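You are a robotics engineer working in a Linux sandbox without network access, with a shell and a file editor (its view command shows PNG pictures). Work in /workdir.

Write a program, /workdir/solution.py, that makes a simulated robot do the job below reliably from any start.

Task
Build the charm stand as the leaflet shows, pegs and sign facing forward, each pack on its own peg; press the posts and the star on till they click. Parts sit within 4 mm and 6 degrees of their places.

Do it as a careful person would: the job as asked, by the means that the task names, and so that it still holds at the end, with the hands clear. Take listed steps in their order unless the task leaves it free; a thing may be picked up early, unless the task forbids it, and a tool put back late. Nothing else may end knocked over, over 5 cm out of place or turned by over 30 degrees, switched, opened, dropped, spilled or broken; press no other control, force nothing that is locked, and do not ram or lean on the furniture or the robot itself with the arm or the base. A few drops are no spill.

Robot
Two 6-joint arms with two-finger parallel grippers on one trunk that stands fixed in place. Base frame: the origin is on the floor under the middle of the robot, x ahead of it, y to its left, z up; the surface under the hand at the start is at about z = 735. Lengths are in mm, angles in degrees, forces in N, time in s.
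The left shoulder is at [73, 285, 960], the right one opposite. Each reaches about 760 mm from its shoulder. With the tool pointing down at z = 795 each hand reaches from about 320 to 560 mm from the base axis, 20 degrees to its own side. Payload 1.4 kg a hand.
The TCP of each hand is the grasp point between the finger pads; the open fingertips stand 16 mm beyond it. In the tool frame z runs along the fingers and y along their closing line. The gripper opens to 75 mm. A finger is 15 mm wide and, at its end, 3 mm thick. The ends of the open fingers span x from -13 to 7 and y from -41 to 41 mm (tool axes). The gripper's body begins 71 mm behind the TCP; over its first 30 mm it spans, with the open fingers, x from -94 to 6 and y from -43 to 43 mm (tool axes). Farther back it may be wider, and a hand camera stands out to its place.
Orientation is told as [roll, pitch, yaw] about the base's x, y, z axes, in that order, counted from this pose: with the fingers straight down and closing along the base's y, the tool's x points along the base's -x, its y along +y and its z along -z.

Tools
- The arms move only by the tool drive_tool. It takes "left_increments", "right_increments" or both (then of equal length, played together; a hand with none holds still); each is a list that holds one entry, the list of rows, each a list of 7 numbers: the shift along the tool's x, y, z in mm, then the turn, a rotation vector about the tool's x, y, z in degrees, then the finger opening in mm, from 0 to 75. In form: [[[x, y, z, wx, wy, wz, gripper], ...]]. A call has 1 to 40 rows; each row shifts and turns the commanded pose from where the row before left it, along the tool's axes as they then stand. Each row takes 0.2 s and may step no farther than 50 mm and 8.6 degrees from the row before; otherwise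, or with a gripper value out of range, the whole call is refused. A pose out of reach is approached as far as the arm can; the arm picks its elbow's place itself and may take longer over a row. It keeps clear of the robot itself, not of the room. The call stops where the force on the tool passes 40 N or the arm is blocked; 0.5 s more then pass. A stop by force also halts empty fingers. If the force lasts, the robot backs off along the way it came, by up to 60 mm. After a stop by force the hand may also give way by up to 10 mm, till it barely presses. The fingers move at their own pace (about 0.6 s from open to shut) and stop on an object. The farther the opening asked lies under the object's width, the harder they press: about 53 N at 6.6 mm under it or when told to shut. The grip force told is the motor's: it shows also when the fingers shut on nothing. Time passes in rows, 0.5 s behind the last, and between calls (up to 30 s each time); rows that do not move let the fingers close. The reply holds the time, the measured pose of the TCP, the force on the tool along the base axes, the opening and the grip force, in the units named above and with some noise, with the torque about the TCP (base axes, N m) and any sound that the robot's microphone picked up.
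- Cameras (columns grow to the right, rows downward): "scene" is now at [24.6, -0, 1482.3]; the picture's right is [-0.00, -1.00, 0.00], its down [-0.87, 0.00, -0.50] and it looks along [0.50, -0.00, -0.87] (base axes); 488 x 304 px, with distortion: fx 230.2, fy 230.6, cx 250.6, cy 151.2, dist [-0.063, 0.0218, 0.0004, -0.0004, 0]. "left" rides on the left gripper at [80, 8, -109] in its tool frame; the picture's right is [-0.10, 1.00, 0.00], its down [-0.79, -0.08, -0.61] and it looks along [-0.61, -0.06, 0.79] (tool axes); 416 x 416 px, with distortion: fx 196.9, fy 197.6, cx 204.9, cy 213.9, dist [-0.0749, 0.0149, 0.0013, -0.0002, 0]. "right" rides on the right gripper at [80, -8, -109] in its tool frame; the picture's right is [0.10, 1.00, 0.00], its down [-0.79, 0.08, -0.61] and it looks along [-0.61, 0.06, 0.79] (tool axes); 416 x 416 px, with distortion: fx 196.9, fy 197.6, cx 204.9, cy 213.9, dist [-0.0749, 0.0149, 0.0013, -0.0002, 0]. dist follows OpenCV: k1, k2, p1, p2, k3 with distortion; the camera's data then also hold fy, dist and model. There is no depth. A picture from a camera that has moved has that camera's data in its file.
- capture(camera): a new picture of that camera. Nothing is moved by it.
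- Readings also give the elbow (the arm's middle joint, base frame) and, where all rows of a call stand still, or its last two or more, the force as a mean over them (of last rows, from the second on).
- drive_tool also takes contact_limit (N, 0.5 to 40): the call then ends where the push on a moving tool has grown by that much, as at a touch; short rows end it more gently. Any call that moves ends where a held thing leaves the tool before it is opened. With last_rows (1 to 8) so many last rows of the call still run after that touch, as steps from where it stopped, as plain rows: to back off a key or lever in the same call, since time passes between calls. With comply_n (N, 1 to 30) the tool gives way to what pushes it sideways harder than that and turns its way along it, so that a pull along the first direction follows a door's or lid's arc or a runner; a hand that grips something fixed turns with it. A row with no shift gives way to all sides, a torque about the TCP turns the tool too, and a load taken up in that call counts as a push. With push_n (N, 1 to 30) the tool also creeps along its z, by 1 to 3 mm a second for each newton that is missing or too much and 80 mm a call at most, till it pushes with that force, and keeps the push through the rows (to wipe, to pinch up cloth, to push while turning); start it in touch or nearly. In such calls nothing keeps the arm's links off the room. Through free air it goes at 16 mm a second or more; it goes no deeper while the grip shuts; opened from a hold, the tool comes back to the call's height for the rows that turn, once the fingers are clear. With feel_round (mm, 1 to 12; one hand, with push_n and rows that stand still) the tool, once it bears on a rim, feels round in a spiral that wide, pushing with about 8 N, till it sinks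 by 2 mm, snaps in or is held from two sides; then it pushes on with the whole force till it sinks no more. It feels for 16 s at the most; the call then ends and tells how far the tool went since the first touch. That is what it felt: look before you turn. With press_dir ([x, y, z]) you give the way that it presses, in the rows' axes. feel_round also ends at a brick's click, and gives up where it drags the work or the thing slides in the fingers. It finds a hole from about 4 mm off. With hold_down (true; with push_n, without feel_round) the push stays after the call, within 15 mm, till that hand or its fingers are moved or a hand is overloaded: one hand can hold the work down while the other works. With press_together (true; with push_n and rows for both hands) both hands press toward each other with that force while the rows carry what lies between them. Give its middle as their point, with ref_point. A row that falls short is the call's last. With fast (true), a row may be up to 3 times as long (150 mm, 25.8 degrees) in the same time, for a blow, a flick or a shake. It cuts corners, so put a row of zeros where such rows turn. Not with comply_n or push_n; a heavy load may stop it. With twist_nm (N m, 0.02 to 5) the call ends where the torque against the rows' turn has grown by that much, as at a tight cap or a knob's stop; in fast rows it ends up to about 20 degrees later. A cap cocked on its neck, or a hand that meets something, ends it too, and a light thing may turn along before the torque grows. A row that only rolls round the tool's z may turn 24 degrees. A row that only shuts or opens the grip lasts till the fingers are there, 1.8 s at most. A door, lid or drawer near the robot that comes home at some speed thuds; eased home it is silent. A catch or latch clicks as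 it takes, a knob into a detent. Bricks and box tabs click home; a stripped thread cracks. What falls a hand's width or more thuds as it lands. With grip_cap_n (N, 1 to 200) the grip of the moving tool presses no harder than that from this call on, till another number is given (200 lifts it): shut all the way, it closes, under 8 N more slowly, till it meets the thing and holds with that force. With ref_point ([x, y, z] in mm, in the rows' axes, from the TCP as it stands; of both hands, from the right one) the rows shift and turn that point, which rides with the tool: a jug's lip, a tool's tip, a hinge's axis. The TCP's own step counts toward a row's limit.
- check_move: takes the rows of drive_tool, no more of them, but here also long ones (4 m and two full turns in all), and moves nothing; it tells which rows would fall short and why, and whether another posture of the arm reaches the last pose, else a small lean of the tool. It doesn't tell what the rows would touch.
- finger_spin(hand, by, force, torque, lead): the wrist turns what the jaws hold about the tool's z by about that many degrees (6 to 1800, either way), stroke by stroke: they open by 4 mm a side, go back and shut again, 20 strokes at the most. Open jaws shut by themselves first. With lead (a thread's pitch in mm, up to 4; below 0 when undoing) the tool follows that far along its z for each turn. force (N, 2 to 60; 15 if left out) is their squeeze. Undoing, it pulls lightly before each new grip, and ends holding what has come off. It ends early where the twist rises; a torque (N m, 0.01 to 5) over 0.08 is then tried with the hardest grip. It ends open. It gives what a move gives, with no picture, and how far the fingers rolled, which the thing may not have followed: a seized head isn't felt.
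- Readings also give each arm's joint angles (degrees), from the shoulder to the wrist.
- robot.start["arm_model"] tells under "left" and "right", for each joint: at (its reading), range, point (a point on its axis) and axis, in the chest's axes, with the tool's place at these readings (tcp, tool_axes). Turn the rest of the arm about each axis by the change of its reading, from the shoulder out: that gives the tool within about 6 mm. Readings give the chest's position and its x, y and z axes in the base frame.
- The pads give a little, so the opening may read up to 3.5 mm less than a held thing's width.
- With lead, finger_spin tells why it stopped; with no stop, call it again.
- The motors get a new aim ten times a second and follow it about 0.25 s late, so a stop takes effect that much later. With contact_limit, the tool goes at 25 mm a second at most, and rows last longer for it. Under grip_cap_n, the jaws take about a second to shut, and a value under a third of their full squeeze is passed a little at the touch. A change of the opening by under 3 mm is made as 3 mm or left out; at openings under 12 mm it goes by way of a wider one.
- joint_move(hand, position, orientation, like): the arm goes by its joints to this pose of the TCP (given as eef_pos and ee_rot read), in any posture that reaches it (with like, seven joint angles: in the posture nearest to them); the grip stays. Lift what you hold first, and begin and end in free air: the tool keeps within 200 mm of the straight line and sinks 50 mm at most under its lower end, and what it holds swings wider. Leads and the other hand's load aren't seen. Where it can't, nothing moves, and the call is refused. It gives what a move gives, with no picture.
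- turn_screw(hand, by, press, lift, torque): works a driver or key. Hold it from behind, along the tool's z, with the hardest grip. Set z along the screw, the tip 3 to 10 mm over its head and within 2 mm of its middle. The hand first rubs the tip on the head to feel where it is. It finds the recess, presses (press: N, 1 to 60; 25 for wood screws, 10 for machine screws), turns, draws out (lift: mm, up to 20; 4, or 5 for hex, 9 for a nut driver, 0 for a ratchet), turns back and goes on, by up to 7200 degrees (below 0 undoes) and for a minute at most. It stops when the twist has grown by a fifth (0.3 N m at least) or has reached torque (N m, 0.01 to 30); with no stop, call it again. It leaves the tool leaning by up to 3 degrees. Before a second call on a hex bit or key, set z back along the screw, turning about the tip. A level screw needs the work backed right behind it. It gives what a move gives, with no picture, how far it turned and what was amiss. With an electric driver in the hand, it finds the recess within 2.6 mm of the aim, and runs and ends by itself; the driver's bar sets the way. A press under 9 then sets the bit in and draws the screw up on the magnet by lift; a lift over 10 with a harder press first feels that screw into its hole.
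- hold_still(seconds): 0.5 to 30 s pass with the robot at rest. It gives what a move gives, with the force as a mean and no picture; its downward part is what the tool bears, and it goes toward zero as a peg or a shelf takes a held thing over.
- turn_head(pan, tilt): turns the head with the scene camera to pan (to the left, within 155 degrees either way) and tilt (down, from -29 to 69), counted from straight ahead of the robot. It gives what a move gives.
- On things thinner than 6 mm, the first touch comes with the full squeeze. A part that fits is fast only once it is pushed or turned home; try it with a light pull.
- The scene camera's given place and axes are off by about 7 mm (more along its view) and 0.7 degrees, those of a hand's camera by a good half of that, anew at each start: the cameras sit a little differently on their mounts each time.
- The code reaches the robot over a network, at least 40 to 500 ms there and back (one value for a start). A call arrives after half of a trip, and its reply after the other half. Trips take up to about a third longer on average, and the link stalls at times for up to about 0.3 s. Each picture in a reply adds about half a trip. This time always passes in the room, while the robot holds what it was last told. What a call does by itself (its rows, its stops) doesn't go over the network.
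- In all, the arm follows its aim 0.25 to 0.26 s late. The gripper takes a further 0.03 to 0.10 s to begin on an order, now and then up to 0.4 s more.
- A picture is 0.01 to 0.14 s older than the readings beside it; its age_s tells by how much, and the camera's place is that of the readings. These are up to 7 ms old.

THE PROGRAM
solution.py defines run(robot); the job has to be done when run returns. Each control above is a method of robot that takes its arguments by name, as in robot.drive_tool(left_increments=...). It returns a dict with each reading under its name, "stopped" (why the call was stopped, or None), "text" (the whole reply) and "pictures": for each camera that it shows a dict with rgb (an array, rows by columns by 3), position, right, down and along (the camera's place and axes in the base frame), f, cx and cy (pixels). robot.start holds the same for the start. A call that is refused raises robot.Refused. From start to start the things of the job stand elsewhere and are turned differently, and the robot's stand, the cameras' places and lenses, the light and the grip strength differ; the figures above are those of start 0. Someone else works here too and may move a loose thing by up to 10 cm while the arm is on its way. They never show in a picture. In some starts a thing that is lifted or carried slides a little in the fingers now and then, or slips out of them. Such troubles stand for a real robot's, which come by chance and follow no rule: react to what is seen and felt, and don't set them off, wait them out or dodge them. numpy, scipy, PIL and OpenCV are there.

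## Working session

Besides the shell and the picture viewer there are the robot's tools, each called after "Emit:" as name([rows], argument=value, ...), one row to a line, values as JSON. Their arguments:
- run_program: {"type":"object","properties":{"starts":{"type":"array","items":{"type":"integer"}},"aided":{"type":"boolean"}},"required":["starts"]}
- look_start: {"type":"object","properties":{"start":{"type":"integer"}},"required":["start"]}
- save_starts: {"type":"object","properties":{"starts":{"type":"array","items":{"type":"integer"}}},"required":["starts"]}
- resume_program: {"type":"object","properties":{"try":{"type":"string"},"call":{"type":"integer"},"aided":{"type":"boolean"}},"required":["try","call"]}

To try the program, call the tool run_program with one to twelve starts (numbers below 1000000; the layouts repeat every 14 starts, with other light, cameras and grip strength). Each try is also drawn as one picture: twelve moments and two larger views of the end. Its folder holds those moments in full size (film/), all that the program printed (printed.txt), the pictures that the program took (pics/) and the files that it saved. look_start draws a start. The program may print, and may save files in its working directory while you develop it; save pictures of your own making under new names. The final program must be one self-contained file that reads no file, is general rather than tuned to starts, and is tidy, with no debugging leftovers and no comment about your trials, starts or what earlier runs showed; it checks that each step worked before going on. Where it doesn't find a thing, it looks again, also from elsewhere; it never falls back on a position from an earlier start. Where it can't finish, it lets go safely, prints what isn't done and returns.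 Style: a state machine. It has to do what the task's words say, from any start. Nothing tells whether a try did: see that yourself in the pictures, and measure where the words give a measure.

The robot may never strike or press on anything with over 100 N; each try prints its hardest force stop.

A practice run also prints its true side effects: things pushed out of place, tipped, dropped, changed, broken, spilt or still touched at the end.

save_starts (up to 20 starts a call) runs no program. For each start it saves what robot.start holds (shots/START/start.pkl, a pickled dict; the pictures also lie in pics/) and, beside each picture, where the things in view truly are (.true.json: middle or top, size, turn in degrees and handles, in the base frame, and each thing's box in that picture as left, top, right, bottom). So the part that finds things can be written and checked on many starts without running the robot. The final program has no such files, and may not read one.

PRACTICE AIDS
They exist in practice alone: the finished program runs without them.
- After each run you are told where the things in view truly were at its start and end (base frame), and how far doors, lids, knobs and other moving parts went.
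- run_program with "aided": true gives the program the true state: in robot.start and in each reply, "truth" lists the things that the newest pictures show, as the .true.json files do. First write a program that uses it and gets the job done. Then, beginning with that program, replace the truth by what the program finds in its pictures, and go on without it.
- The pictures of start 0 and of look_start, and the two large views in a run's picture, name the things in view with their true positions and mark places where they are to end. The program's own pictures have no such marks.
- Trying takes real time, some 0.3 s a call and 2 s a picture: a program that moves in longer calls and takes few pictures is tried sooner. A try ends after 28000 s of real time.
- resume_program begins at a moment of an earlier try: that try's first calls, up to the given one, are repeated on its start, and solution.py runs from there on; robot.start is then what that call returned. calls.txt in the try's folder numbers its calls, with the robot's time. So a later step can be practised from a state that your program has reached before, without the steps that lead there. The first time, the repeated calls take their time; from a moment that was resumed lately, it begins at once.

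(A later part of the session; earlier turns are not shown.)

```bash
cd /workdir; cat src/b_vision.py
```

```text
from a_base import *  # dev


# ---------------------------------------------------------------- pictures

# Each colour is a stretch in (log red/green, log blue/green), counted from the mat's colour.
COLOURS = {'mat': [(0.03, -0.04), (-0.08, 0.1)], 'white': [(0.11, -0.14), (0.15, -0.19)],
           'wood': [(0.23, -0.33), (0.42, -0.66)], 'gold': [(0.24, -0.48), (0.36, -1.0)],
           'yellow': [(0.28, -0.65), (0.42, -2.0)], 'red': [(0.85, 0.02), (1.9, 0.2)],
           'pink': [(0.32, -0.03), (0.75, 0.08)], 'purple': [(0.22, 0.2), (0.55, 0.65)],
           'blue': [(-0.24, 0.26), (-0.9, 0.65)], 'teal': [(-0.25, -0.13), (-1.0, -0.14)],
           'green': [(-0.14, -0.33), (-0.7, -0.8)]}
DIRECTIONS = 12

Marks = namedtuple('Marks', 'points along edge weight spots share')
Fit = namedtuple('Fit', 'pose covariance edges colour share')


class Picture:
    """One camera picture, with its lens and the maps that models are scored on."""

    def __init__(self, data):
        self.focal = np.array([data['f'], data.get('fy', data['f'])])
        self.middle = np.array([data['cx'], data['cy']])
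        self.lens = np.array(data['dist'], float)
        u, _, v = np.linalg.svd(np.array([data['right'], data['down'], data['along']]).T)
        self.given = frame(*(u @ v).T, data['position'])
        rgb = np.asarray(data['rgb'], np.float32)
        self.size = np.array(rgb.shape[1::-1])
        self.light = 255 * (rgb / 255) ** 2.2
        self.log = np.log(rgb + 10)
        self.chroma = cv2.GaussianBlur(self.log[..., [0, 2]] - self.log[..., [1]], (0, 0), 0.6)
        self.camera = self.pose = self.arms = self.mat = None  # the belief fills these in
        self.maps = {}

    def project(self, points):
        depth = np.maximum(points[..., 2], 1e-3)
        x, y = points[..., 0] / depth, points[..., 1] / depth
        r2 = np.minimum(x * x + y * y, 4)
        k1, k2, p1, p2, k3 = self.lens
        gain = 1 + r2 * (k1 + r2 * (k2 + r2 * k3))
        return np.stack([x * gain + 2 * p1 * x * y + p2 * (r2 + 2 * x * x),
                         y * gain + p1 * (r2 + 2 * y * y) + 2 * p2 * x * y], -1) * self.focal + self.middle

    def on_plane(self, camera, pixels, z):
        """Where the pixels' rays meet the level plane at that height; far away if they don't."""
        flat = (np.asarray(pixels, float) - self.middle) / self.focal
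        rays = at_height(cv2.undistortPoints(flat[:, None], np.eye(3), self.lens)[:, 0], 1) @ camera[:3, :3].T
        return camera[:3, 3] + rays * (abs(camera[2, 3] - z) / np.maximum(-rays[:, 2], 1e-3))[:, None]

    def shows(self, points):
        pixels = self.project(points)
        return (points[:, 2] > 20) & (pixels > 4).all(1) & (pixels < self.size - 5).all(1)

    def covered(self, things):
        """A mask of the pixels that bodies at their poses in the world take up."""
        mask = np.zeros(self.size[::-1], np.uint8)
        for body, at in things:
            for corners in body.corners:
                points = place(inv(self.pose) @ at, corners)
                if points[:, 2].min() > 10:
                    cv2.fillConvexPoly(mask, cv2.convexHull(np.int32(self.project(points).round())), 1)
        return mask > 0

    def lookup(self, layers, pixels, layer=0, outside=0.25):
        at = np.round(pixels).astype(int)
        inside = (at >= 0).all(-1) & (at < self.size).all(-1)
        at = np.clip(at, 0, self.size - 1)
        return np.where(inside, layers[layer, at[..., 1], at[..., 0]], outside)

    def edge_maps(self, blur):
        """For each direction, how clearly an edge lies across it (0 to 1)."""
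        if 'edges' not in self.maps:
            grey = self.log.mean(2, keepdims=True)
            smooth = cv2.GaussianBlur(0.6 * grey + 1.6 * (self.log - grey), (0, 0), 0.7)
            dx, dy = cv2.Sobel(smooth, -1, 1, 0) / 8, cv2.Sobel(smooth, -1, 0, 1) / 8
            xx, xy, yy = (dx * dx).sum(2), (dx * dy).sum(2), (dy * dy).sum(2)
            self.maps['edges'] = []
            for angle in np.arange(DIRECTIONS, dtype=np.float32) * np.float32(np.pi / DIRECTIONS):
                c, s = np.cos(angle), np.sin(angle)
                power = np.maximum(xx * c * c + 2 * xy * c * s + yy * s * s, 0)
                power *= (power / (xx + yy + 1e-9)) ** 6
                self.maps['edges'].append(power / (power + 0.035 ** 2))
        if blur not in self.maps:
            layers = np.array([cv2.GaussianBlur(layer, (0, 0), blur) for layer in self.maps['edges']])
            self.maps[blur] = np.minimum(layers * (1 + blur ** 2 / 2) ** 0.5, 1)
        return self.maps[blur]

    def colour_map(self, colour, blur=0.5):
        """How well each pixel agrees with a colour, or with 'one or another', against the best colour (0 to 1)."""
        if 'misfits' not in self.maps:
            chroma, misfits = self.chroma - self.mat.astype(np.float32), {}
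            for name, ends in COLOURS.items():
                a, b = np.float32(ends)
                t = np.clip((chroma - a) @ (b - a) / ((b - a) @ (b - a)), 0, 1)
                misfits[name] = np.linalg.norm(chroma - a - t[..., None] * (b - a), axis=2)
            least = np.min(list(misfits.values()), 0)
            self.maps['misfits'] = {name: misfit - least for name, misfit in misfits.items()}
        if (colour, blur) not in self.maps:
            misfit = np.min([self.maps['misfits'][name] for name in colour.split(' or ')], 0)
            self.maps[colour, blur] = cv2.GaussianBlur(np.exp(-(misfit / 0.09) ** 2), (0, 0), blur)[None]
        return self.maps[colour, blur]

    def patches(self, colour, taken):
        """A mask of where a colour shows outside the mask `taken`, with labels and other small gaps filled."""
        shown = (self.colour_map(colour, 1.0)[0] > 0.45) & ~taken
        return (cv2.morphologyEx(np.uint8(shown), cv2.MORPH_CLOSE, np.ones((9, 9))) > 0) & ~taken

    def nearest_edges(self, pixels, normals, reach):
        """Offset along each normal to the edge found there, and that edge's contrast."""
        steps = np.arange(-reach - 1, reach + 1.01, 0.5)
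        profile = 0
        for aside in (-1, 0, 1):
            at = (pixels + aside * normals[:, ::-1] * (-1, 1))[:, None] + normals[:, None] * steps[:, None]
            profile = profile + cv2.remap(self.light, np.float32(at), None, cv2.INTER_CUBIC,
                                          borderMode=cv2.BORDER_REPLICATE) / 3
        slope = np.linalg.norm(profile[:, 3:] - profile[:, :-3], axis=2) / 1.5
        slope = slope / np.sqrt(np.maximum(profile.mean((1, 2)), 8) / 60)[:, None]
        steps = (steps[3:] + steps[:-3])[1:-1] / 2
        before, here, after = slope[:, :-2], slope[:, 1:-1], slope[:, 2:]
        merit = ((here >= before) & (here > after)) * np.minimum(here, 15) * np.exp(-0.5 * (steps / (0.6 * reach)) ** 2)
        best = np.arange(len(pixels)), merit.argmax(1)
        a, b, c = before[best], here[best], after[best]
        found = merit[best] > 0
        return found * (steps[best[1]] + 0.25 * (a - c) / np.minimum(a - 2 * b + c, -1e-6)), found * b


def screens(body, seen_from, grow=0.0):
    """A body's pieces as planes in a camera's frame, for telling what they hide."""
    planes = body.pieces @ inv(seen_from)
    planes[..., 3] -= grow
    return planes


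def hidden(points, planes):
    if not len(planes) or not len(points):
        return np.zeros(len(points), bool)
    rate = np.tensordot(points, planes[..., :3], (1, 2))
    crossing = -planes[..., 3] / np.where(abs(rate) < 1e-9, 1e-9, rate)
    enter = np.where(rate < 0, crossing, 0).max(2)
    leave = np.where(rate >= 0, crossing, 1).min(2)
    return (np.maximum(enter, 0) < np.minimum(leave, 1)).any(1)


def visible_marks(picture, body, seen, others, step):
    """Points on the body's edges, `step` pixels apart, and its spots, as far as the camera sees them."""
    a, b, normal, other_normal, rounded = np.split(body.edges, [3, 6, 9, 12], 1)
    view = inv(seen)[:3, 3] - (a + b) / 2
    facing, other_facing = (normal * view).sum(1), (other_normal * view).sum(1)
    outline = facing * other_facing < 0
    shown = np.where(rounded[:, 0] > 0, outline, np.maximum(facing, other_facing) > 0)
    length = np.linalg.norm(picture.project(place(seen, a)) - picture.project(place(seen, b)), axis=1)
    counts = np.clip(np.round(length / step), 1, 80).astype(int) * shown
    edge = np.repeat(np.arange(len(counts)), counts)
    fraction = (np.arange(len(edge)) - np.repeat(np.cumsum(counts) - counts, counts) + 0.5) / counts[edge]
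    points = a[edge] + (b - a)[edge] * fraction[:, None]
    own = ~hidden(place(seen, points), screens(body, seen, -0.15))
    points, edge = points[own], edge[own]
    weight = np.where(outline[edge], 1.0, 0.4) * np.minimum(length / np.maximum(counts, 1) / step, 1)[edge]
    spots = body.spots.reshape(-1, 3)
    every = place(seen, np.r_[points, spots])
    clear = picture.shows(every)
    clear[clear] = ~hidden(every[clear], others)
    clear, clear_spots = clear[:len(points)], clear[len(points):]
    return Marks(points[clear], unit(b - a)[edge[clear]], edge[clear], weight[clear], spots[clear_spots],
                 weight[clear].sum() / max(weight.sum(), 1e-6))


def pixel_motion(picture, seen, points):
    """Pixels of points on a body, and how they change with a twist of that body."""
    pixels = picture.project(place(seen, points))
    shift = np.stack([picture.project(place(seen, points + 0.01 * axis)) - pixels for axis in np.eye(3)], -1) / 0.01
    return pixels, np.concatenate([shift, np.cross(points[:, None], shift)], -1)


def edge_normals(picture, seen, marks):
    along = picture.project(place(seen, marks.points + 0.1 * marks.along)) - picture.project(place(seen, marks.points))
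    return unit(along)[:, ::-1] * (1, -1)


def agreement(picture, colour, marks, normals, pixels, blur):
    """Edge and colour scores for sets of pixels, which hold the edge points first and then the spots."""
    count = len(marks.points)
    direction = np.round(np.arctan2(normals[:, 1], normals[:, 0]) / np.pi * DIRECTIONS).astype(int) % DIRECTIONS
    edges = picture.lookup(picture.edge_maps(blur), pixels[..., :count, :], direction)
    edges = edges @ marks.weight / marks.weight.sum()
    if not len(marks.spots):
        return edges, np.full_like(edges, 0.5)
    return edges, picture.lookup(picture.colour_map(colour, blur), pixels[..., count:, :]).mean(-1)


def search_pose(picture, colour, marks, seen, covariance, random):
    """The best twist of the body within its uncertainty, by shrinking clouds of samples."""
    pixels, motion = pixel_motion(picture, seen, np.r_[marks.points, marks.spots])
    root = np.linalg.cholesky(covariance)
    motion = motion @ root
    doubt = np.linalg.norm(motion, axis=(1, 2)).mean()
    if doubt < 0.8:
        return np.zeros(6)
    normals = edge_normals(picture, seen, marks)
    cloud = random.normal(size=(int(np.clip(300 * doubt, 400, 4000)), 6))
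    for blur in [b for b in (4.0, 4.0, 2.5, 2.5, 1.5, 1.5, 0.7, 0.7) if b < max(doubt / 1.5, 1.6)]:
        edges, hue = agreement(picture, colour, marks, normals, pixels + np.tensordot(cloud, motion, (1, 2)), blur)
        best = cloud[np.argsort(0.003 * (cloud ** 2).sum(1) - edges - 0.4 * hue)[:30]]
        cloud = np.r_[best, np.repeat(best, 16, 0) + random.normal(size=(480, 6)) * min(0.8 * blur / doubt, 0.5)]
    return root @ best[0]


def fit_body(picture, body, colour, seen, covariance, others, random):
    """Fits a body to a picture from its expected pose in the camera's frame; None if too little shows."""
    size = picture.focal[0] * body.radius / np.linalg.norm(place(seen, body.centre))
    marks = visible_marks(picture, body, seen, others, np.clip(size / 12, 2, 8))
    if marks.weight.sum() < 6:
        return None
    twist = search_pose(picture, colour, marks, seen, covariance, random)
    prior = block_diag(np.linalg.inv(covariance), 1)
    # The seventh unknown is the body's size: blur makes it seem a little larger or smaller, as if nearer or farther.
    swell = (place(seen, body.centre) @ seen[:3, :3]) * 0.35 / body.radius
    for reach in (3, 2, 1.5, 1.5):
        fitted = twisted(seen, twist)
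        marks = visible_marks(picture, body, fitted, others, 2)
        if marks.weight.sum() < 6:
            return None
        pixels, motion = pixel_motion(picture, fitted, marks.points)
        normals = edge_normals(picture, fitted, marks)
        offsets, contrast = picture.nearest_edges(pixels, normals, reach)
        slope = np.einsum('ni,nij->nj', normals, motion)
        slope = np.c_[slope, slope[:, :3] @ swell]
        shared_error = 0.15 ** 2 + 0.2 ** 2 * (slope[:, :3] ** 2).sum(1)
        change = np.zeros(7)
        for _ in range(4):
            misfit = (offsets - slope @ change) / (reach / 4)
            weight = marks.weight ** 0.5 * contrast ** 2 / (contrast ** 2 + 36) / (1 + misfit ** 2) ** 2 / 0.4 ** 2
            if reach < 2:
                weight /= 1 + shared_error * np.bincount(marks.edge, weight)[marks.edge]
            information = prior + slope.T @ (slope * weight[:, None])
            change = np.linalg.solve(information, slope.T @ (weight * offsets) - prior[:, :6] @ twist)
        twist = twist_between(seen, twisted(fitted, change[:6]))
    fitted = twisted(seen, twist)
    pixels = picture.project(place(fitted, np.r_[marks.points, marks.spots]))
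    scores = agreement(picture, colour, marks, normals, pixels, 0.7)
    return Fit(fitted, np.linalg.inv(information)[:6, :6], *scores, marks.share)


def merit(fit):
    return -1.0 if fit is None else fit.edges + 0.4 * fit.colour


def convincing(fit):
    return fit is not None and fit.edges > 0.3 and fit.colour > 0.3 and merit(fit) > 0.6


def rough_places(picture, body, colour, rests, taken, inside, most):
    """Likely poses of a body that rests on the table in one of the given ways, best first.

    Other things, which may hide some of it, show in the mask `taken`.
    """
    camera = picture.pose
    shown = picture.patches(colour, taken)
    rows, columns = np.nonzero(shown | taken & (cv2.blur(np.float32(shown), (41, 41)) > 0.03))
    if not len(rows):
        return []
    found = []
    for rest, yaws in rests:
        middle = place(rest, body.spots.mean(0))
        cell = np.clip(body.radius / 20, 3, 10)
        seeds = picture.on_plane(camera, np.c_[columns, rows], TABLE + middle[2])
        seeds = np.unique(np.round(seeds[inside(seeds), :2] / cell), axis=0) * cell
        tiles = np.unique(seeds // 150, axis=0, return_inverse=True)[1].ravel()
        for tile, yaw in itertools.product(np.unique(tiles), yaws):
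            spots = at_height(seeds[tiles == tile], TABLE)
            centre = spots.mean(0)
            turned = pose(centre, yaw * Z) @ pose(-middle * (1, 1, 0)) @ rest
            seen = inv(camera) @ turned
            size = picture.focal[0] * body.radius / np.linalg.norm(seen[:3, 3])
            marks = visible_marks(picture, body, seen, [], max(size / 6, 2.5))
            if marks.weight.sum() < 4:
                continue
            shifts = (spots - centre) @ camera[:3, :3]
            points = place(seen, np.r_[marks.points, marks.spots, body.filling]) + shifts[:, None]
            pixels, filling = np.split(picture.project(points), [-len(body.filling)], 1)
            edges, hue = agreement(picture, colour, marks, edge_normals(picture, seen, marks), pixels, 1.5)
            spill = 1 - picture.lookup((shown | taken)[None], filling, outside=1).mean(-1)
            score = edges + 0.2 * hue + 0.5 * (picture.lookup(shown[None], filling).mean(-1) - spill)
            found += [(score[i], pose(spots[i] - centre) @ turned) for i in np.argsort(-score)[:3]]
    found.sort(key=lambda entry: -entry[0])
    chosen = []
    for _, candidate in found[:15 * most]:
        near = [apart(*(at @ pose(body.centre) for at in (candidate, other))) for other in chosen]
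        if not any(d < 6 and a < 20 for d, a in near) and sum(d < 15 for d, _ in near) < most - 6:
            chosen.append(candidate)
            if len(chosen) == most:
                break
    return chosen
```

```bash
cd /workdir; cat src/c_belief.py
```

```text
from b_vision import *  # dev


# ---------------------------------------------------------------- belief

DEBUG = False  # dev
# Standard deviations of what makes an arm's true pose differ from its readings.
ARM_DOUBTS = {'offset': [0.5, 0.7, 1.3, 3.5, 1.5, 2.5],             # joint zeros
              'wander': [0.05, 0.05, 0.07, 0.15, 0.15, 0.15],       # what changes from posture to posture
              'flex': [0.01, 0.06, 0.08, 0.3, 1.0, 0.01],           # degrees per N m
              'slack': [0.25],                                      # roll, by the side that the weight pulls to
              'base': [14, 4, 4, 0.4 * DEG, 0.8 * DEG, 0.01 * DEG],
              'mount': [2.2, 2.2, 5, 0.25 * DEG, 0.25 * DEG, 0.25 * DEG]}
USUAL_FLEX = np.array([0, 0.08, 0.05, 0.45, 0, 0])
SCENE_DOUBTS = [5, 5, 9, 0.5 * DEG, 0.5 * DEG, 0.5 * DEG]


class Part:
    """A part and what it rides on: None for the table, a hand's name, or the foot."""

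    def __init__(self, kind, colour):
        self.kind, self.colour, self.body = kind, colour, BODIES[kind]
        self.woody = colour in ('wood', 'gold')  # then its colour doesn't tell it from the foot
        self.carrier, self.local = None, None
        self.fit = None
        self.misses = self.doubts = 0
        self.seat = None
        self.fallen = False
        self.last = None  # its pose when it was lost

    def __str__(self):
        return f'{self.colour} pack' if self.kind == 'pack' else self.kind

    def plain(self, fit):
        """Whether a fit leaves no doubt. The gold star shows poorly against wood."""
        least = 0.75 if not convincing(fit) else 0.45 if self.kind == 'star' else 0.58
        return fit is not None and fit.edges > least

    def certain(self, fit):
        """Whether a near view bears out how the part lies. Each time that none did, a little less will do."""
        return self.plain(fit) and fit.edges > 0.72 - 0.1 * (self.doubts + (self.kind == 'star'))

    @property
    def loose(self):
        return self.seat is None and self.carrier not in SIDES and self.kind not in ('foot', 'leaflet')


class Belief:
    """Kalman filter over the arms' errors, the cameras' mounts and the parts' poses."""

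    def __init__(self, parts):
        self.parts, self.foot = parts, parts[0]
        doubts = {(hand, name): values for hand in SIDES for name, values in ARM_DOUBTS.items()}
        doubts['scene'] = SCENE_DOUBTS
        doubts.update({part: [1.0] * 6 for part in parts})
        ends = np.cumsum([len(values) for values in doubts.values()])
        self.slot = {key: slice(end - len(values), end) for (key, values), end in zip(doubts.items(), ends)}
        self.state = np.zeros(ends[-1])
        self.covariance = np.diag(np.concatenate(list(doubts.values())) ** 2)
        self.joints, self.opening, self.mats = {}, {}, {}
        self.random = np.random.default_rng(0)

    def __getitem__(self, key):
        return self.state[self.slot[key]]

    def known(self):
        return [part for part in self.parts if part.local is not None]

    def forget(self, part):
        part.last = self.where(part)
        part.carrier = part.local = part.seat = None

    def whole(self, part):
        """A part with all that is built on it: their list, and the body of the rigid ones among them."""
        rigid = [rider for rider in self.known() if rider.carrier is part and rider.seat and rider.kind != 'pack']
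        if not rigid:
            return [part], part.body
        return [part] + rigid, joined([(part.body, np.eye(4))] + [(rider.body, rider.local) for rider in rigid])

    # -- arms

    def bend(self, hand, joints):
        """True joint angles less their readings, with the weight's torques."""
        weight = forward(hand, joints).weight
        bend = self[hand, 'offset'] + self[hand, 'wander'] + weight * (USUAL_FLEX + self[hand, 'flex'])
        bend[:, 5] += self[hand, 'slack'] * np.tanh(weight[:, 5] / 0.05)
        return bend, weight

    def base(self, hand):
        shoulder = pose((60, 300 * SIDES[hand], 960))
        return twisted(shoulder, self[hand, 'base']) @ inv(shoulder)

    def posture(self, hand, joints):
        """Where the arm truly is at these readings."""
        true, base = forward(hand, joints + self.bend(hand, joints)[0]), self.base(hand)
        return Posture(base @ true.tool, place(base, true.points), true.axes @ base[:3, :3].T, true.weight)

    def bones(self, hand, joints):
        """The arm's bends from the shoulder to the wrist, and the motor that stands out from the wrist."""
        _, points, axes, _ = self.posture(hand, joints)
        points[:, 5] = points[:, 4] + 62 * SIDES[hand] * axes[:, 4]
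        return points

    def joints_for(self, hand, tools, rough=False):
        """The readings at which the tool truly has these poses."""
        true = inverse(hand, inv(self.base(hand)) @ tools)
        joints = true - self.bend(hand, self.joints[hand] if rough else true)[0]
        return joints if rough else true - self.bend(hand, joints)[0]

    def read(self, hand, joints, opening):
        moved = np.linalg.norm(joints - self.joints.get(hand, joints))
        self.joints[hand], self.opening[hand] = joints, opening
        if moved > 0.3:
            self.let_wander(hand, np.exp(-moved / 20))

    def let_wander(self, hand, kept):
        slot = self.slot[hand, 'wander']
        self.state[slot] *= kept
        self.covariance[slot] *= kept
        self.covariance[:, slot] *= kept
        self.covariance[slot, slot] += np.diag(np.square(ARM_DOUBTS['wander'])) * (1 - kept ** 2)

    # -- poses, each with its twist in the world per unit of the state

    def tool_slope(self, hand):
        joints = self.joints[hand]
        tool, points, axes, weight = (value[0] for value in self.posture(hand, joints))
        screws = np.c_[np.cross(points, axes), axes].T * DEG
        slope = np.zeros((6, len(self.state)))
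        slope[:, self.slot[hand, 'offset']] = slope[:, self.slot[hand, 'wander']] = screws
        slope[:, self.slot[hand, 'flex']] = screws * weight
        slope[:, self.slot[hand, 'slack']] = screws[:, 5:] * np.tanh(weight[5] / 0.05)
        slope[:, self.slot[hand, 'base']] = adjoint(pose((60, 300 * SIDES[hand], 960)))
        return tool, slope

    def slope(self, thing):
        if thing is None:
            return np.eye(4), np.zeros((6, len(self.state)))
        if thing in SIDES:
            return self.tool_slope(thing)
        carrier, slope = self.slope(thing.carrier)
        slope[:, self.slot[thing]] = adjoint(carrier @ thing.local)
        return carrier @ thing.local, slope

    def camera_slope(self, picture):
        hand = picture.camera
        carrier, slope = self.slope(hand if hand in SIDES else None)
        key, mount = ((hand, 'mount'), CAMERA_MOUNTS[hand]) if hand in SIDES else ('scene', picture.given)
        camera = twisted(carrier @ mount, self[key])
        slope[:, self.slot[key]] = adjoint(camera)
        return camera, slope

    def where(self, thing):
        if thing is None:
            return np.eye(4)
        if thing in SIDES:
            return self.posture(thing, self.joints[thing]).tool[0]
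        return self.where(thing.carrier) @ thing.local

    def middle(self, part):
        return place(self.where(part), part.body.centre)

    def relation(self, reference, thing):
        """One frame seen from another, its slope (a twist in its own axes) and its covariance."""
        slope = adjoint(inv(thing[0])) @ (thing[1] - reference[1])
        return inv(reference[0]) @ thing[0], slope, slope @ self.covariance @ slope.T + spread(0.02, 0.005)

    # -- updates

    def shift(self, change):
        self.state += change
        for part in self.known():
            part.local = twisted(part.local, self[part])
            self[part][:] = 0

    def observe(self, slope, misfit, deviations):
        cross = self.covariance @ slope.T
        gain = cross @ np.linalg.inv(slope @ cross + np.diag(np.square(deviations)))
        self.covariance -= gain @ cross.T
        self.covariance = (self.covariance + self.covariance.T) / 2
        self.shift(gain @ misfit)

    def put(self, part, carrier, local, covariance):
        """Starts a part's pose afresh."""
        slot = self.slot[part]
        part.carrier, part.local, part.misses = carrier, local, 0
        self.covariance[slot] = self.covariance[:, slot] = 0
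        self.covariance[slot, slot] = covariance

    def turn_round(self, part):
        """Takes the back of a part for its front."""
        half, slot = pose(turn=180 * Z), self.slot[part]
        part.local = part.local @ half
        self.covariance[slot] = adjoint(half) @ self.covariance[slot]
        self.covariance[:, slot] = self.covariance[:, slot] @ adjoint(half).T

    def loosen(self, part, covariance):
        self.covariance[self.slot[part], self.slot[part]] += covariance

    def hand_over(self, part, carrier):
        """Lets a part ride on something else from where it is."""
        part.local, slope, _ = self.relation(self.slope(carrier), self.slope(part))
        part.carrier = carrier
        slot = self.slot[part]
        self.covariance[slot] = slope @ self.covariance
        self.covariance[:, slot] = self.covariance @ slope.T

    def tie(self, part, reference, local, shift, turn, axes=np.eye(4)):
        """Tells the filter that a part lies at `local` on `reference`, with these deviations along `axes`."""
        now, slope, _ = self.relation(self.slope(reference), self.slope(part))
        rows = adjoint(inv(axes))
        self.observe(rows @ slope, rows @ twist_between(now, local), np.diag(spread(shift, turn)) ** 0.5)

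    # -- pictures

    def links(self, hand, radius):
        """An arm's links from the shoulder to the wrist, as a body in the world."""
        links, points = Body(), self.bones(hand, self.joints[hand])[0]
        _, upper, fore = np.diff(points[:4], axis=0)
        points = np.insert(points, 3, points[2] + 55 * unit(np.cross(fore, np.cross(upper, fore))), 0)  # the crook
            z = unit(b - a)
            x = unit(np.cross(z, (0.1, 1, 0.1)))
            links.block(circle(radius, 8), -45, np.linalg.norm(b - a) + 45, frame(x, np.cross(z, x), z, a))
        return links

    def arm_screens(self, hand, picture):
        """What an arm hides from a camera."""
        camera, gripper = picture.pose, gripper_body(hand, self.opening[hand])
        seen = inv(camera) @ self.where(hand)
        if picture.camera == hand:
            return screens(gripper, seen, 1.2)[:8]
        fingers = screens(gripper, seen, 12 if picture.camera == 'scene' else 2.5)[:6]
        return np.r_[fingers, screens(gripper, seen, 12)[6:], np.array(self.links(hand, 60).pieces) @ camera]

    def prepare(self, data, camera_name):
        picture = Picture(data)
        picture.camera = camera_name
        camera = picture.pose = self.camera_slope(picture)[0]
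        picture.arms = {hand: self.arm_screens(hand, picture) for hand in SIDES}
        if camera_name not in self.mats:
            grid = np.array(list(itertools.product(range(240, 620, 12), range(-480, 400, 12), [TABLE])))
            points = place(inv(camera), grid)
            points = points[picture.shows(points)]
            pixels = picture.project(points[~hidden(points, self.others(picture, []))]).astype(int)
            self.mats[camera_name] = np.median(picture.chroma[pixels[:, 1], pixels[:, 0]], 0)
        picture.mat = self.mats[camera_name]
        return picture

    def others(self, picture, without, body=None, near=None):
        """All that may hide a body that is seen at `near`: the arms and the other parts."""
        camera = inv(picture.pose)
        planes = list(picture.arms.values())
        for other in self.known():
            seen = camera @ self.where(other)
            if other not in without and (body is None or self.in_line(seen, other.body, near, body)):
                planes.append(screens(other.body, seen, -0.15))
        return np.concatenate(planes)

    @staticmethod
    def in_line(seen, body, other_seen, other_body):
        a, b = place(seen, body.centre), place(other_seen, other_body.centre)
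        width = sum(np.arcsin(min((radius + 15) / np.linalg.norm(centre), 1))
                    for radius, centre in ((body.radius, a), (other_body.radius, b)))
        return np.arccos(np.clip(unit(a) @ unit(b), -1, 1)) < width

    def absorb(self, picture, relate, fit):
        """Takes in a fit that was made with the prior that `relate` gives."""
        _, slope, prior = relate()
        gain = self.covariance @ slope.T @ np.linalg.inv(prior)
        self.covariance -= gain @ (prior - fit.covariance) @ gain.T
        self.covariance = (self.covariance + self.covariance.T) / 2
        for _ in range(2):
            self.shift(gain @ twist_between(relate()[0], fit.pose))
        picture.pose = self.camera_slope(picture)[0]

    def absorb_found(self, picture, part, fit):
        """Binds a part that `find` has found to the camera that saw it."""
        seen, slope, _ = self.relation(self.camera_slope(picture), self.slope(part))
        flat = adjoint(inv(pose(self.middle(part))) @ self.where(part))[:2]
        self.observe(flat @ slope, flat @ twist_between(seen, fit.pose), [1.5, 1.5])

    def fit_fingers(self, picture):
        """Finds how the camera sits on its hand, from the outline of the empty fingers."""
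        hand = picture.camera

        def relate():
            return self.relation(self.camera_slope(picture), self.slope(hand))

        seen, _, prior = relate()
        fit = fit_body(picture, gripper_body(hand, self.opening[hand]), None, seen, prior, [], self.random)
        if fit is not None and fit.edges > 0.5:
            self.absorb(picture, relate, fit)
            picture.arms[hand] = self.arm_screens(hand, picture)
        return fit

    def track(self, picture, part, jump=None):
        """Follows a part in a picture. With `jump`, it may have moved by that much since it was last seen."""
        def relate():
            return self.relation(self.camera_slope(picture), self.slope(part))

        seen, _, prior = relate()
        members, body = self.whole(part) if jump is not None else ([part], part.body)
        if not picture.shows(place(seen, body.rims[::5])).any():
            return None
        others = self.others(picture, members, body, seen)
        fit = fit_body(picture, body, part.colour, seen, prior, others, self.random)
        if part.loose and part.carrier is None and fit is not None and fit.share > 0.5 and fit.edges < 0.72:
            jump = level_doubt(part, self.where(part), 5, 18)
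        if jump is not None:
            wide = fit_body(picture, body, part.colour, seen, prior + jump, others, self.random)
            if part.plain(wide):
                moved = twist_between(seen, wide.pose)
                odd = moved @ np.linalg.solve(prior + wide.covariance, moved) > 22
                margin = max(0.02, np.linalg.norm(moved[:3]) / 160)
                if not (convincing(fit) or part.plain(fit)) or (odd and wide.edges > fit.edges + margin):
                    note('   jump', part, moved[:3], moved[3:] / DEG, fit and fit.edges, wide.edges)  # dev
                    self.loosen(part, jump)
                    fit = wide
        if (convincing(fit) or part.plain(fit)) and fit.share > 0.12:
            self.absorb(picture, relate, fit)
            if len(members) > 1:
                self.loosen(part, level_doubt(part, self.where(part), 0.5, 0.2))
                self.track(picture, part)
        return fit

    def track_all(self, picture, jumps):
        """Follows every part in view: the stand first, then the large and near ones."""
        def prominence(part):
            size = part.body.radius / np.linalg.norm(self.middle(part) - picture.pose[:3, 3])
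            return part.kind == 'foot', part not in jumps, size

        for part in sorted(self.known(), key=prominence, reverse=True):
            part.fit = None if part.kind == 'leaflet' else self.track(picture, part, jumps.get(part))

    def besides(self, part):
        return [other for other in self.known() if part not in (other, other.carrier)]

    def guesses(self, picture, part, rests, inside, most, taken):
        """Rough poses of a part wherever `inside` allows."""
        def open_to_view(points):
            keep = inside(points)
            keep[keep] = ~hidden(place(inv(picture.pose), points[keep]), np.concatenate(list(picture.arms.values())))
            return keep

        return rough_places(picture, self.whole(part)[1], part.colour, rests, taken, open_to_view, most)

    def taken(self, picture, part, with_foot):
        """A mask of the pixels that the other parts take up."""
        return picture.covered((other.body, self.where(other)) for other in self.besides(part)
                               if with_foot or other is not self.foot)

    def fit_at(self, picture, part, at, covariance):
        """Fits a part, with all that is built on it, near a pose in the world."""
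        body, seen = self.whole(part)[1], inv(picture.pose) @ at
        others = self.others(picture, set(self.parts) - set(self.besides(part)), body, seen)
        return fit_body(picture, body, part.colour, seen, covariance, others, self.random)

    def clashes(self, part, at, depth=6):
        return part.kind != 'leaflet' and any(overlap(part.body, at, other.body, self.where(other)) > depth
                                              for other in self.besides(part))

    def doubled(self, part):
        """Whether a part on the table has been mistaken for another one there that looks the same."""
        twins = [other for other in self.besides(part) if str(other) == str(part) and other.carrier is None]
        return part.carrier is None and any(overlap(part.body, part.local, twin.body, twin.local) > 6 for twin in twins)

    def find(self, picture, part, yaws, inside):
        """Looks for a part that stands on the table; returns the best fit and its pose in the world."""
        def worth(fit):
            return merit(fit) - (0.25 * (1 - fit.share) if fit else 0)

        best = None, None
        for rough in self.guesses(picture, part, [(np.eye(4), yaws)], inside, 10, self.taken(picture, part, True)):
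            if not self.clashes(part, rough):
                fit = self.fit_at(picture, part, rough, level_doubt(part, rough, 3, 6, 1.5))
                if fit is not None and fit.share > 0.35 and worth(fit) > worth(best[0]):
                    at = level(part.body, picture.pose @ fit.pose, rough)
                    best = best if self.clashes(part, at, 3) else (fit, at)
        return best

    def leads(self, picture, part, inside, leaning):
        """Poses and covariances in which one picture may show a part: flat on the table or the foot, or leaning."""
        def over_foot(points):
            below = place(inv(self.where(self.foot)), points) * (1, 1, 0)
            return inside(points) & (self.foot.body.distance(below) < 20)

        flats, leans = ways_to_lie(part.kind)
        searches = [(leans, FOOT_TOP, inside)] if leaning else [(flats, 0, inside), (flats, FOOT_TOP, over_foot)]
        leads = []
        for rests, height, region in searches[:1 if self.foot.local is None else 2]:
            raised = [(pose(height * Z) @ rest, yaws) for rest, yaws in rests]
            taken = self.taken(picture, part, part.woody and region is inside)
            for at in self.guesses(picture, part, raised, region, 14 if leaning else 11, taken):
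                covariance = level_doubt(part, at, 3, 6, 1.5) + spread(0.1, 1.5)
                if leaning:
                    centre = place(at, part.body.centre)
                    sight = unit(centre - picture.pose[:3, 3])
                    aside = unit(np.cross(sight, Z))
                    axes = frame(aside, np.cross(sight, aside), sight, centre)
                    covariance = doubt_along(inv(at) @ axes, (3, 3, 16), 9)
                for _ in range(1 + leaning):
                    fit = self.fit_at(picture, part, at, covariance)
                    at = picture.pose @ fit.pose if fit else at
                if fit and fit.edges > 0.45:
                    leads.append((at, 4 * fit.covariance + spread(0.7, 1)))
        return leads

    def locate(self, part, pictures, leads, seats=()):
        """The pose from among the leads and the part's seats that all pictures agree on best, with its fits."""
        def seated(at):
            return any(apart(at, seat)[0] < 20 and at[2, 2] > 0.97 for seat in seats)

        found = []
        for at, covariance in leads + [(seat, spread((1.5, 1.5, 4), 2)) for seat in seats]:
            fits = {}
            for picture in pictures * 2:
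                fit = fits[picture] = self.fit_at(picture, part, at, covariance)
                if fit and fit.edges > 0.45:
                    at, covariance = picture.pose @ fit.pose, fit.covariance + spread(0.4, 0.4)
            if seated(at) or place(at, part.body.rims)[:, 2].min() > TABLE - 8 and not self.clashes(part, at):
                found.append((at, [fit for fit in fits.values() if fit]))
        if not found:
            return None, []
        worth = np.array([sum(fit.share ** 0.5 * (fit.edges - 0.45) for fit in fits) for _, fits in found], float)
        worth += [0.4 if seated(at) else likeliness(part, at) for at, _ in found]
        for picture in pictures:
            taken = self.taken(picture, part, part.woody)
            shown = picture.patches(part.colour, taken)
            masks = [picture.covered([(part.body, at)]) for at, _ in found]
            gains = [(shown & mask).sum() - (~shown & ~taken & mask).sum() / 2 for mask in masks]
            worth += np.array(gains) / (np.mean([mask.sum() for mask in masks]) + 50)
        for i in np.argsort(-worth)[:6 * DEBUG]: note('   lead', place(found[i][0], part.body.centre), found[i][0][2, :3], worth[i], *[(fit.edges, fit.colour, fit.share) for fit in found[i][1]])  # dev
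        return found[worth.argmax()]


def ways_to_lie(kind):
    """Poses in which a part may lie flat, and others in which it may lean, each with the yaws to try."""
    body, leans = BODIES[kind], []
    for index in range(64 if kind in TOPPLES else 0):
        height = 1 - (index + 0.5) / 32
        up = turns_about(Z, [137.5 * index])[0] @ (np.sqrt(1 - height ** 2), 0, height)
        repeated = up[2 if kind == 'rail' else 0] < 0 or up[1] < 0 and kind == 'post'
        if not repeated and abs(up[1]) * body.radius < 45:
            leans.append(unit(np.cross(up, Z)) * np.arccos(height) / DEG)
    yaws = range(0, 360, 8 if body.radius > 100 else 12)
    return [[(body.resting(turn), yaws) for turn in turns] for turns in ([0 * Z, *TOPPLES.get(kind, [])], leans)]


def likeliness(part, at):
    """A bonus for resting on a face, on the table or as high as the foot, and upright unless the part has fallen."""
    lowest = place(at, part.body.rims)[:, 2].min() - TABLE
    tilt = np.arccos(min(abs(at[2, :3]).max(), 1)) / DEG
    if tilt > 15 or min(abs(lowest), abs(lowest - FOOT_TOP)) > 5:
        return 0
    return 0.25 + 0.15 * np.exp(-(tilt / 5) ** 2) + 0.2 * (at[2, 2] > 0.9 and not part.fallen)


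def doubt_along(axes, shift, turn):
    """Covariance of a twist from its deviations along and about other axes."""
    return adjoint(axes) @ spread(shift, turn) @ adjoint(axes).T


def level_doubt(part, at, shift, turn, height=0.1):
    """Covariance of a twist of a part that slides and turns on the table."""
    return doubt_along(inv(at) @ pose(place(at, part.body.centre)), (shift, shift, height), (0.05, 0.05, turn))


def level(body, at, rest):
    """The pose `rest`, slid and turned on the table to agree with `at`."""
    centre, wanted = place(rest, body.centre), place(at, body.centre)
    return pose((*wanted[:2], centre[2]), yaw_of(at @ inv(rest)) * Z) @ pose(-centre) @ rest


def gap(body, poses, other, other_pose, beyond=40.0):
    """The least distance between a body, at any of its poses, and another body; `beyond` at the most."""
    relative = inv(other_pose) @ np.reshape(poses, (-1, 4, 4))
    relative = relative[other.distance(place(relative, body.centre)) < body.radius + beyond]
    least = beyond
    for a, b, poses in ((body, other, relative), (other, body, inv(relative))):
        points = place(poses, a.rims).reshape(-1, 3)
        points = points[((points > b.rims.min(0) - least) & (points < b.rims.max(0) + least)).all(1)]
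        if len(points):
            least = min(least, b.distance(points).min())
    return least


def overlap(body, at, other, other_pose):
    """How deep two bodies would stand in each other."""
    inner = other.distance(place(inv(other_pose) @ at, body.spots)).min()
    return -min(gap(body, at, other, other_pose, 0), inner)
```

```bash
cd /workdir; cat src/d_motion.py
```

```text
from c_belief import *  # dev


# ---------------------------------------------------------------- moving an arm

JOINT_STIFFNESS = np.array([6, 6, 6, 0.21, 0.21, 0.21])  # N m per degree that a joint is short of its command
GIVE = 1 / 6  # mm per N by which the tool of a loaded arm lies higher than the readings tell


class Setback(Exception):
    """Something did not go as planned; the state machine looks again and tries anew."""


def tool_axes(angles):
    """The tool's axes from its roll, pitch and yaw."""
    return Rotation.from_euler('xyz', angles, degrees=True).as_matrix() @ FINGERS_DOWN[:3, :3]


class Arm:
    """Drives one arm, keeps count of its commanded pose, and reports its readings to the belief."""

    def __init__(self, robot, belief, hand, sounds, arms):
        self.robot, self.belief, self.hand, self.sounds, self.arms = robot, belief, hand, sounds, arms
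        self.locate(robot.start)
        self.force, self.bearing, self.asked = np.zeros(3), 0.0, self.opening
        self.command, self.astray = self.told, False

    def locate(self, reply):
        """Joins the joints' and the tool's readings into one set of joint angles."""
        hand = self.hand
        joints = np.array(reply[f'{hand}_joint angles'], float)[[0, 1, 3, 4, 5, 6]]
        tool, points, axes, _ = (value[0] for value in forward(hand, joints))
        turn = Rotation.from_matrix(tool_axes(reply[f'{hand}_ee_rot']) @ tool[:3, :3].T).as_rotvec()
        misfit = np.r_[reply[f'{hand}_eef_pos'] - tool[:3, 3], turn]
        slope = np.c_[np.cross(axes, tool[:3, 3] - points), axes].T * DEG
        self.joints = joints + slope.T @ np.linalg.solve(slope @ slope.T + spread(0.15, 0.06) / 0.035 ** 2, misfit)
        self.opening = float(np.clip(reply[f'{hand}_gripper_width'], 0, 75))
        self.belief.read(hand, self.joints, self.opening)

    def read(self, reply):
        """Takes in the reply to a move of this arm; the other arm may have crept meanwhile."""
        for arm in self.arms.values():
            arm.locate(reply)
        self.force = np.array(reply[f'{self.hand}_wrist_force'], float)
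        self.bearing = self.force[2]
        self.sounds.hear(reply)
        note_drive(self, reply)  # dev
        if reply.get('stopped') or f'{self.hand} hand out of reach' in reply['text']:
            self.command, self.astray = self.told, not reply.get('stopped')
            raise Setback(f'the {self.hand} arm was stopped: {reply.get("stopped") or "a pose was out of its reach"}')

    @property
    def tool(self):
        """Where the tool truly is."""
        return self.belief.where(self.hand)

    @property
    def told(self):
        """Where the readings put the tool."""
        return forward(self.hand, self.joints).tool[0]

    def commands_for(self, tools):
        """The commands that bring the tool to these poses. They keep their lead, which makes up for the friction."""
        return forward(self.hand, self.belief.joints_for(self.hand, tools)).tool @ inv(self.told) @ self.command

    def jump(self, command):
        """Commands a pose close by outright. That repeats better than rows, and tells where the command lies."""
        position = command[:3, 3].round(1)
        angles = Rotation.from_matrix(command[:3, :3] @ FINGERS_DOWN[:3, :3].T).as_euler('xyz', degrees=True).round(1)
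        try:
            reply = self.robot.joint_move(hand=self.hand, position=position.tolist(), orientation=angles.tolist(),
                                          like=np.insert(inverse(self.hand, command)[0], 2, 0).tolist())
        except self.robot.Refused:
            note('REFUSED', _sys.exc_info()[1])  # dev
            return self.drive([command], 2)
        self.command = frame(*tool_axes(angles).T, position)
        self.read(reply)

    def drive(self, commands, still, **options):
        """Commands these poses one row after the other, and then `still` rows of rest."""
        rows, last = [], self.command
        for command in [*commands, *[None] * still]:
            twist = np.zeros(6) if command is None else twist_between(last, command)
            shift, turn = twist[:3].round(1), (twist[3:] / DEG).round(2)  # the robot takes no finer steps
            last = last @ pose(shift, turn)
            rows.append(([*shift.tolist(), *turn.tolist(), self.asked], last))
        for first in range(0, len(rows), 40):
            some, poses = zip(*rows[first:first + 40])
            reply = self.robot.drive_tool(**{f'{self.hand}_increments': [list(some)]}, **options)
            self.command = poses[-1]
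            self.read(reply)

    def follow(self, waypoints, pace=36.0, still=3):
        """Moves through joint waypoints, `pace` mm a row at the most, easing in and out."""
        if self.astray:  # after a pose out of reach, the robot doesn't tell where its command lies
            self.astray = False
            self.jump(self.command)
        fine = refined(np.vstack([inverse(self.hand, self.command), *waypoints]))
        tools = forward(self.hand, fine).tool
        shifts = np.linalg.norm(np.diff(tools[:, :3, 3], axis=0), axis=1)
        turns = Rotation.from_matrix(np.swapaxes(tools[:-1, :3, :3], 1, 2) @ tools[1:, :3, :3]).magnitude() / DEG
        way = np.r_[0, np.cumsum(np.maximum.reduce([shifts, 5 * turns, 4 * abs(np.diff(fine, axis=0)).max(1)]) + 1e-9)]
        for count in itertools.count(1):
            steps = np.minimum(np.minimum(np.arange(count) + 1, np.arange(count, 0, -1)) / 3, 1) * pace
            if steps.sum() >= way[-1]:
                break
        marks = np.cumsum(steps) / steps.sum() * way[-1]
        self.drive(forward(self.hand, np.array([np.interp(marks, way, column) for column in fine.T]).T).tool, still)

    def slide(self, tool, still=1):
        """Moves the tool straight to a pose."""
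        self.follow(inverse(self.hand, self.commands_for(line(self.tool, tool)[1:])), 14.0, still)

    def shift(self, by, still=1):
        self.slide(pose(by) @ self.tool, still)

    def step(self, by):
        """Shifts the tool by a few millimetres."""
        self.jump(self.commands_for(pose(by) @ self.tool)[0])

    def approach(self, tool, points, way, within, angle, along=1.3, run=8.0):
        """Comes to a pose along `way`, again and again, till these points of the tool end on their lines.

        Friction spoils small steps aside, but the same short run misses by much the same each time.
        """
        points, across = np.reshape(points, (-1, 3)), np.eye(3) - np.outer(way, way)
        free = self.force
        for attempt in range(14):
            if np.linalg.norm(self.force - free) > 17:
                raise Setback(f'the {self.hand} hand meets something')
            here = place(self.tool, points)
            lags = place(tool, points) - here
            here, lag, ease = here.mean(0), lags.mean(0), 1 + attempt / 10
            ahead, aside = lag @ way, np.linalg.norm(lags @ across, axis=1).max()
            turn = Rotation.from_matrix(tool[:3, :3] @ self.tool[:3, :3].T).as_rotvec() / DEG
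            note('   run', ahead, (lags @ across).ravel(), turn, self.bearing)  # dev
            if abs(ahead) < along * ease and aside < within * ease and np.linalg.norm(turn) < angle * ease:
                return
            if ahead > run + 4 or aside > 4:
                self.slide(pose(-run * way) @ tool)
                continue
            swing = np.linalg.norm((lags[0] - lag) @ across)
            askew = np.linalg.norm(turn) > angle * ease or swing > 0.6 * within * ease
            gain = 1 if askew or ahead > run / 2 or aside > 1.5 else 0.6
            aim = pose(here + gain * lag, turn * askew) @ pose(-here) @ self.tool
            start, end = self.commands_for(np.array([pose(-run * way) @ aim, aim]))
            if ahead < run / 2 or aside > 1.5 or askew:
                self.drive([start], 1)
            self.jump(end)
        if np.linalg.norm(place(tool, points) - place(self.tool, points), axis=1).max() > 4:
            raise Setback(f'the {self.hand} arm does not get to its place')

    def sink(self, point, height, load, stride):
        """Steps down till a point of the tool is at that height, or the arm bears that load; returns its height."""
        for _ in range(25):
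            over = place(self.tool, point)[2] - height
            note('   sink', over, place(self.tool, point)[:2], self.bearing - load)  # dev
            if over < 0.5 or self.bearing > load:
                break
            self.step(-np.clip(over - 1.5, 1.5, stride) * Z)
        return place(self.tool, point)[2]

    def press(self, point, free):
        """Presses down at a point of the tool, harder and harder, till it hears a snap.

        Each joint is sent as far past its place as a plumb force needs: a plain step down would push aside.
        """
        snaps = self.sounds.snaps
        for force in range(8, 37, 4):
            tool, points, axes, _ = (value[0] for value in self.belief.posture(self.hand, self.joints))
            torques = np.cross(axes, place(tool, point) - points) @ -Z * force / 1000
            self.follow([np.clip(self.joints + torques / JOINT_STIFFNESS, JOINT_LOW + 1, JOINT_HIGH - 1)], still=2)
            note('   press', force, place(self.tool, point), self.bearing - free)  # dev
            if self.sounds.snaps > snaps or self.bearing > free + 26:
                break
        self.relax()

    def relax(self):
        """Takes the command back to where the arm is, so that it bears on nothing."""
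        for _ in range(2):
            self.follow([self.joints], still=2)
            note('   relax', self.tool[:3, 3], self.bearing)  # dev

    def set_fingers(self, opening, squeeze=200):
        self.asked = float(np.clip(opening, 0, 75))
        self.drive([], 2, grip_cap_n=squeeze)


class Sounds:
    """Counts the clicks of the snap fits: a snap as one goes home, a pop as one is torn out."""

    def __init__(self):
        self.snaps = self.pops = 0

    @property
    def clicks(self):
        return self.snaps - self.pops

    def hear(self, reply):
        heard = str(reply.get('heard') or '')
        self.snaps += heard.count('snap')
        self.pops += heard.count('pop')
```

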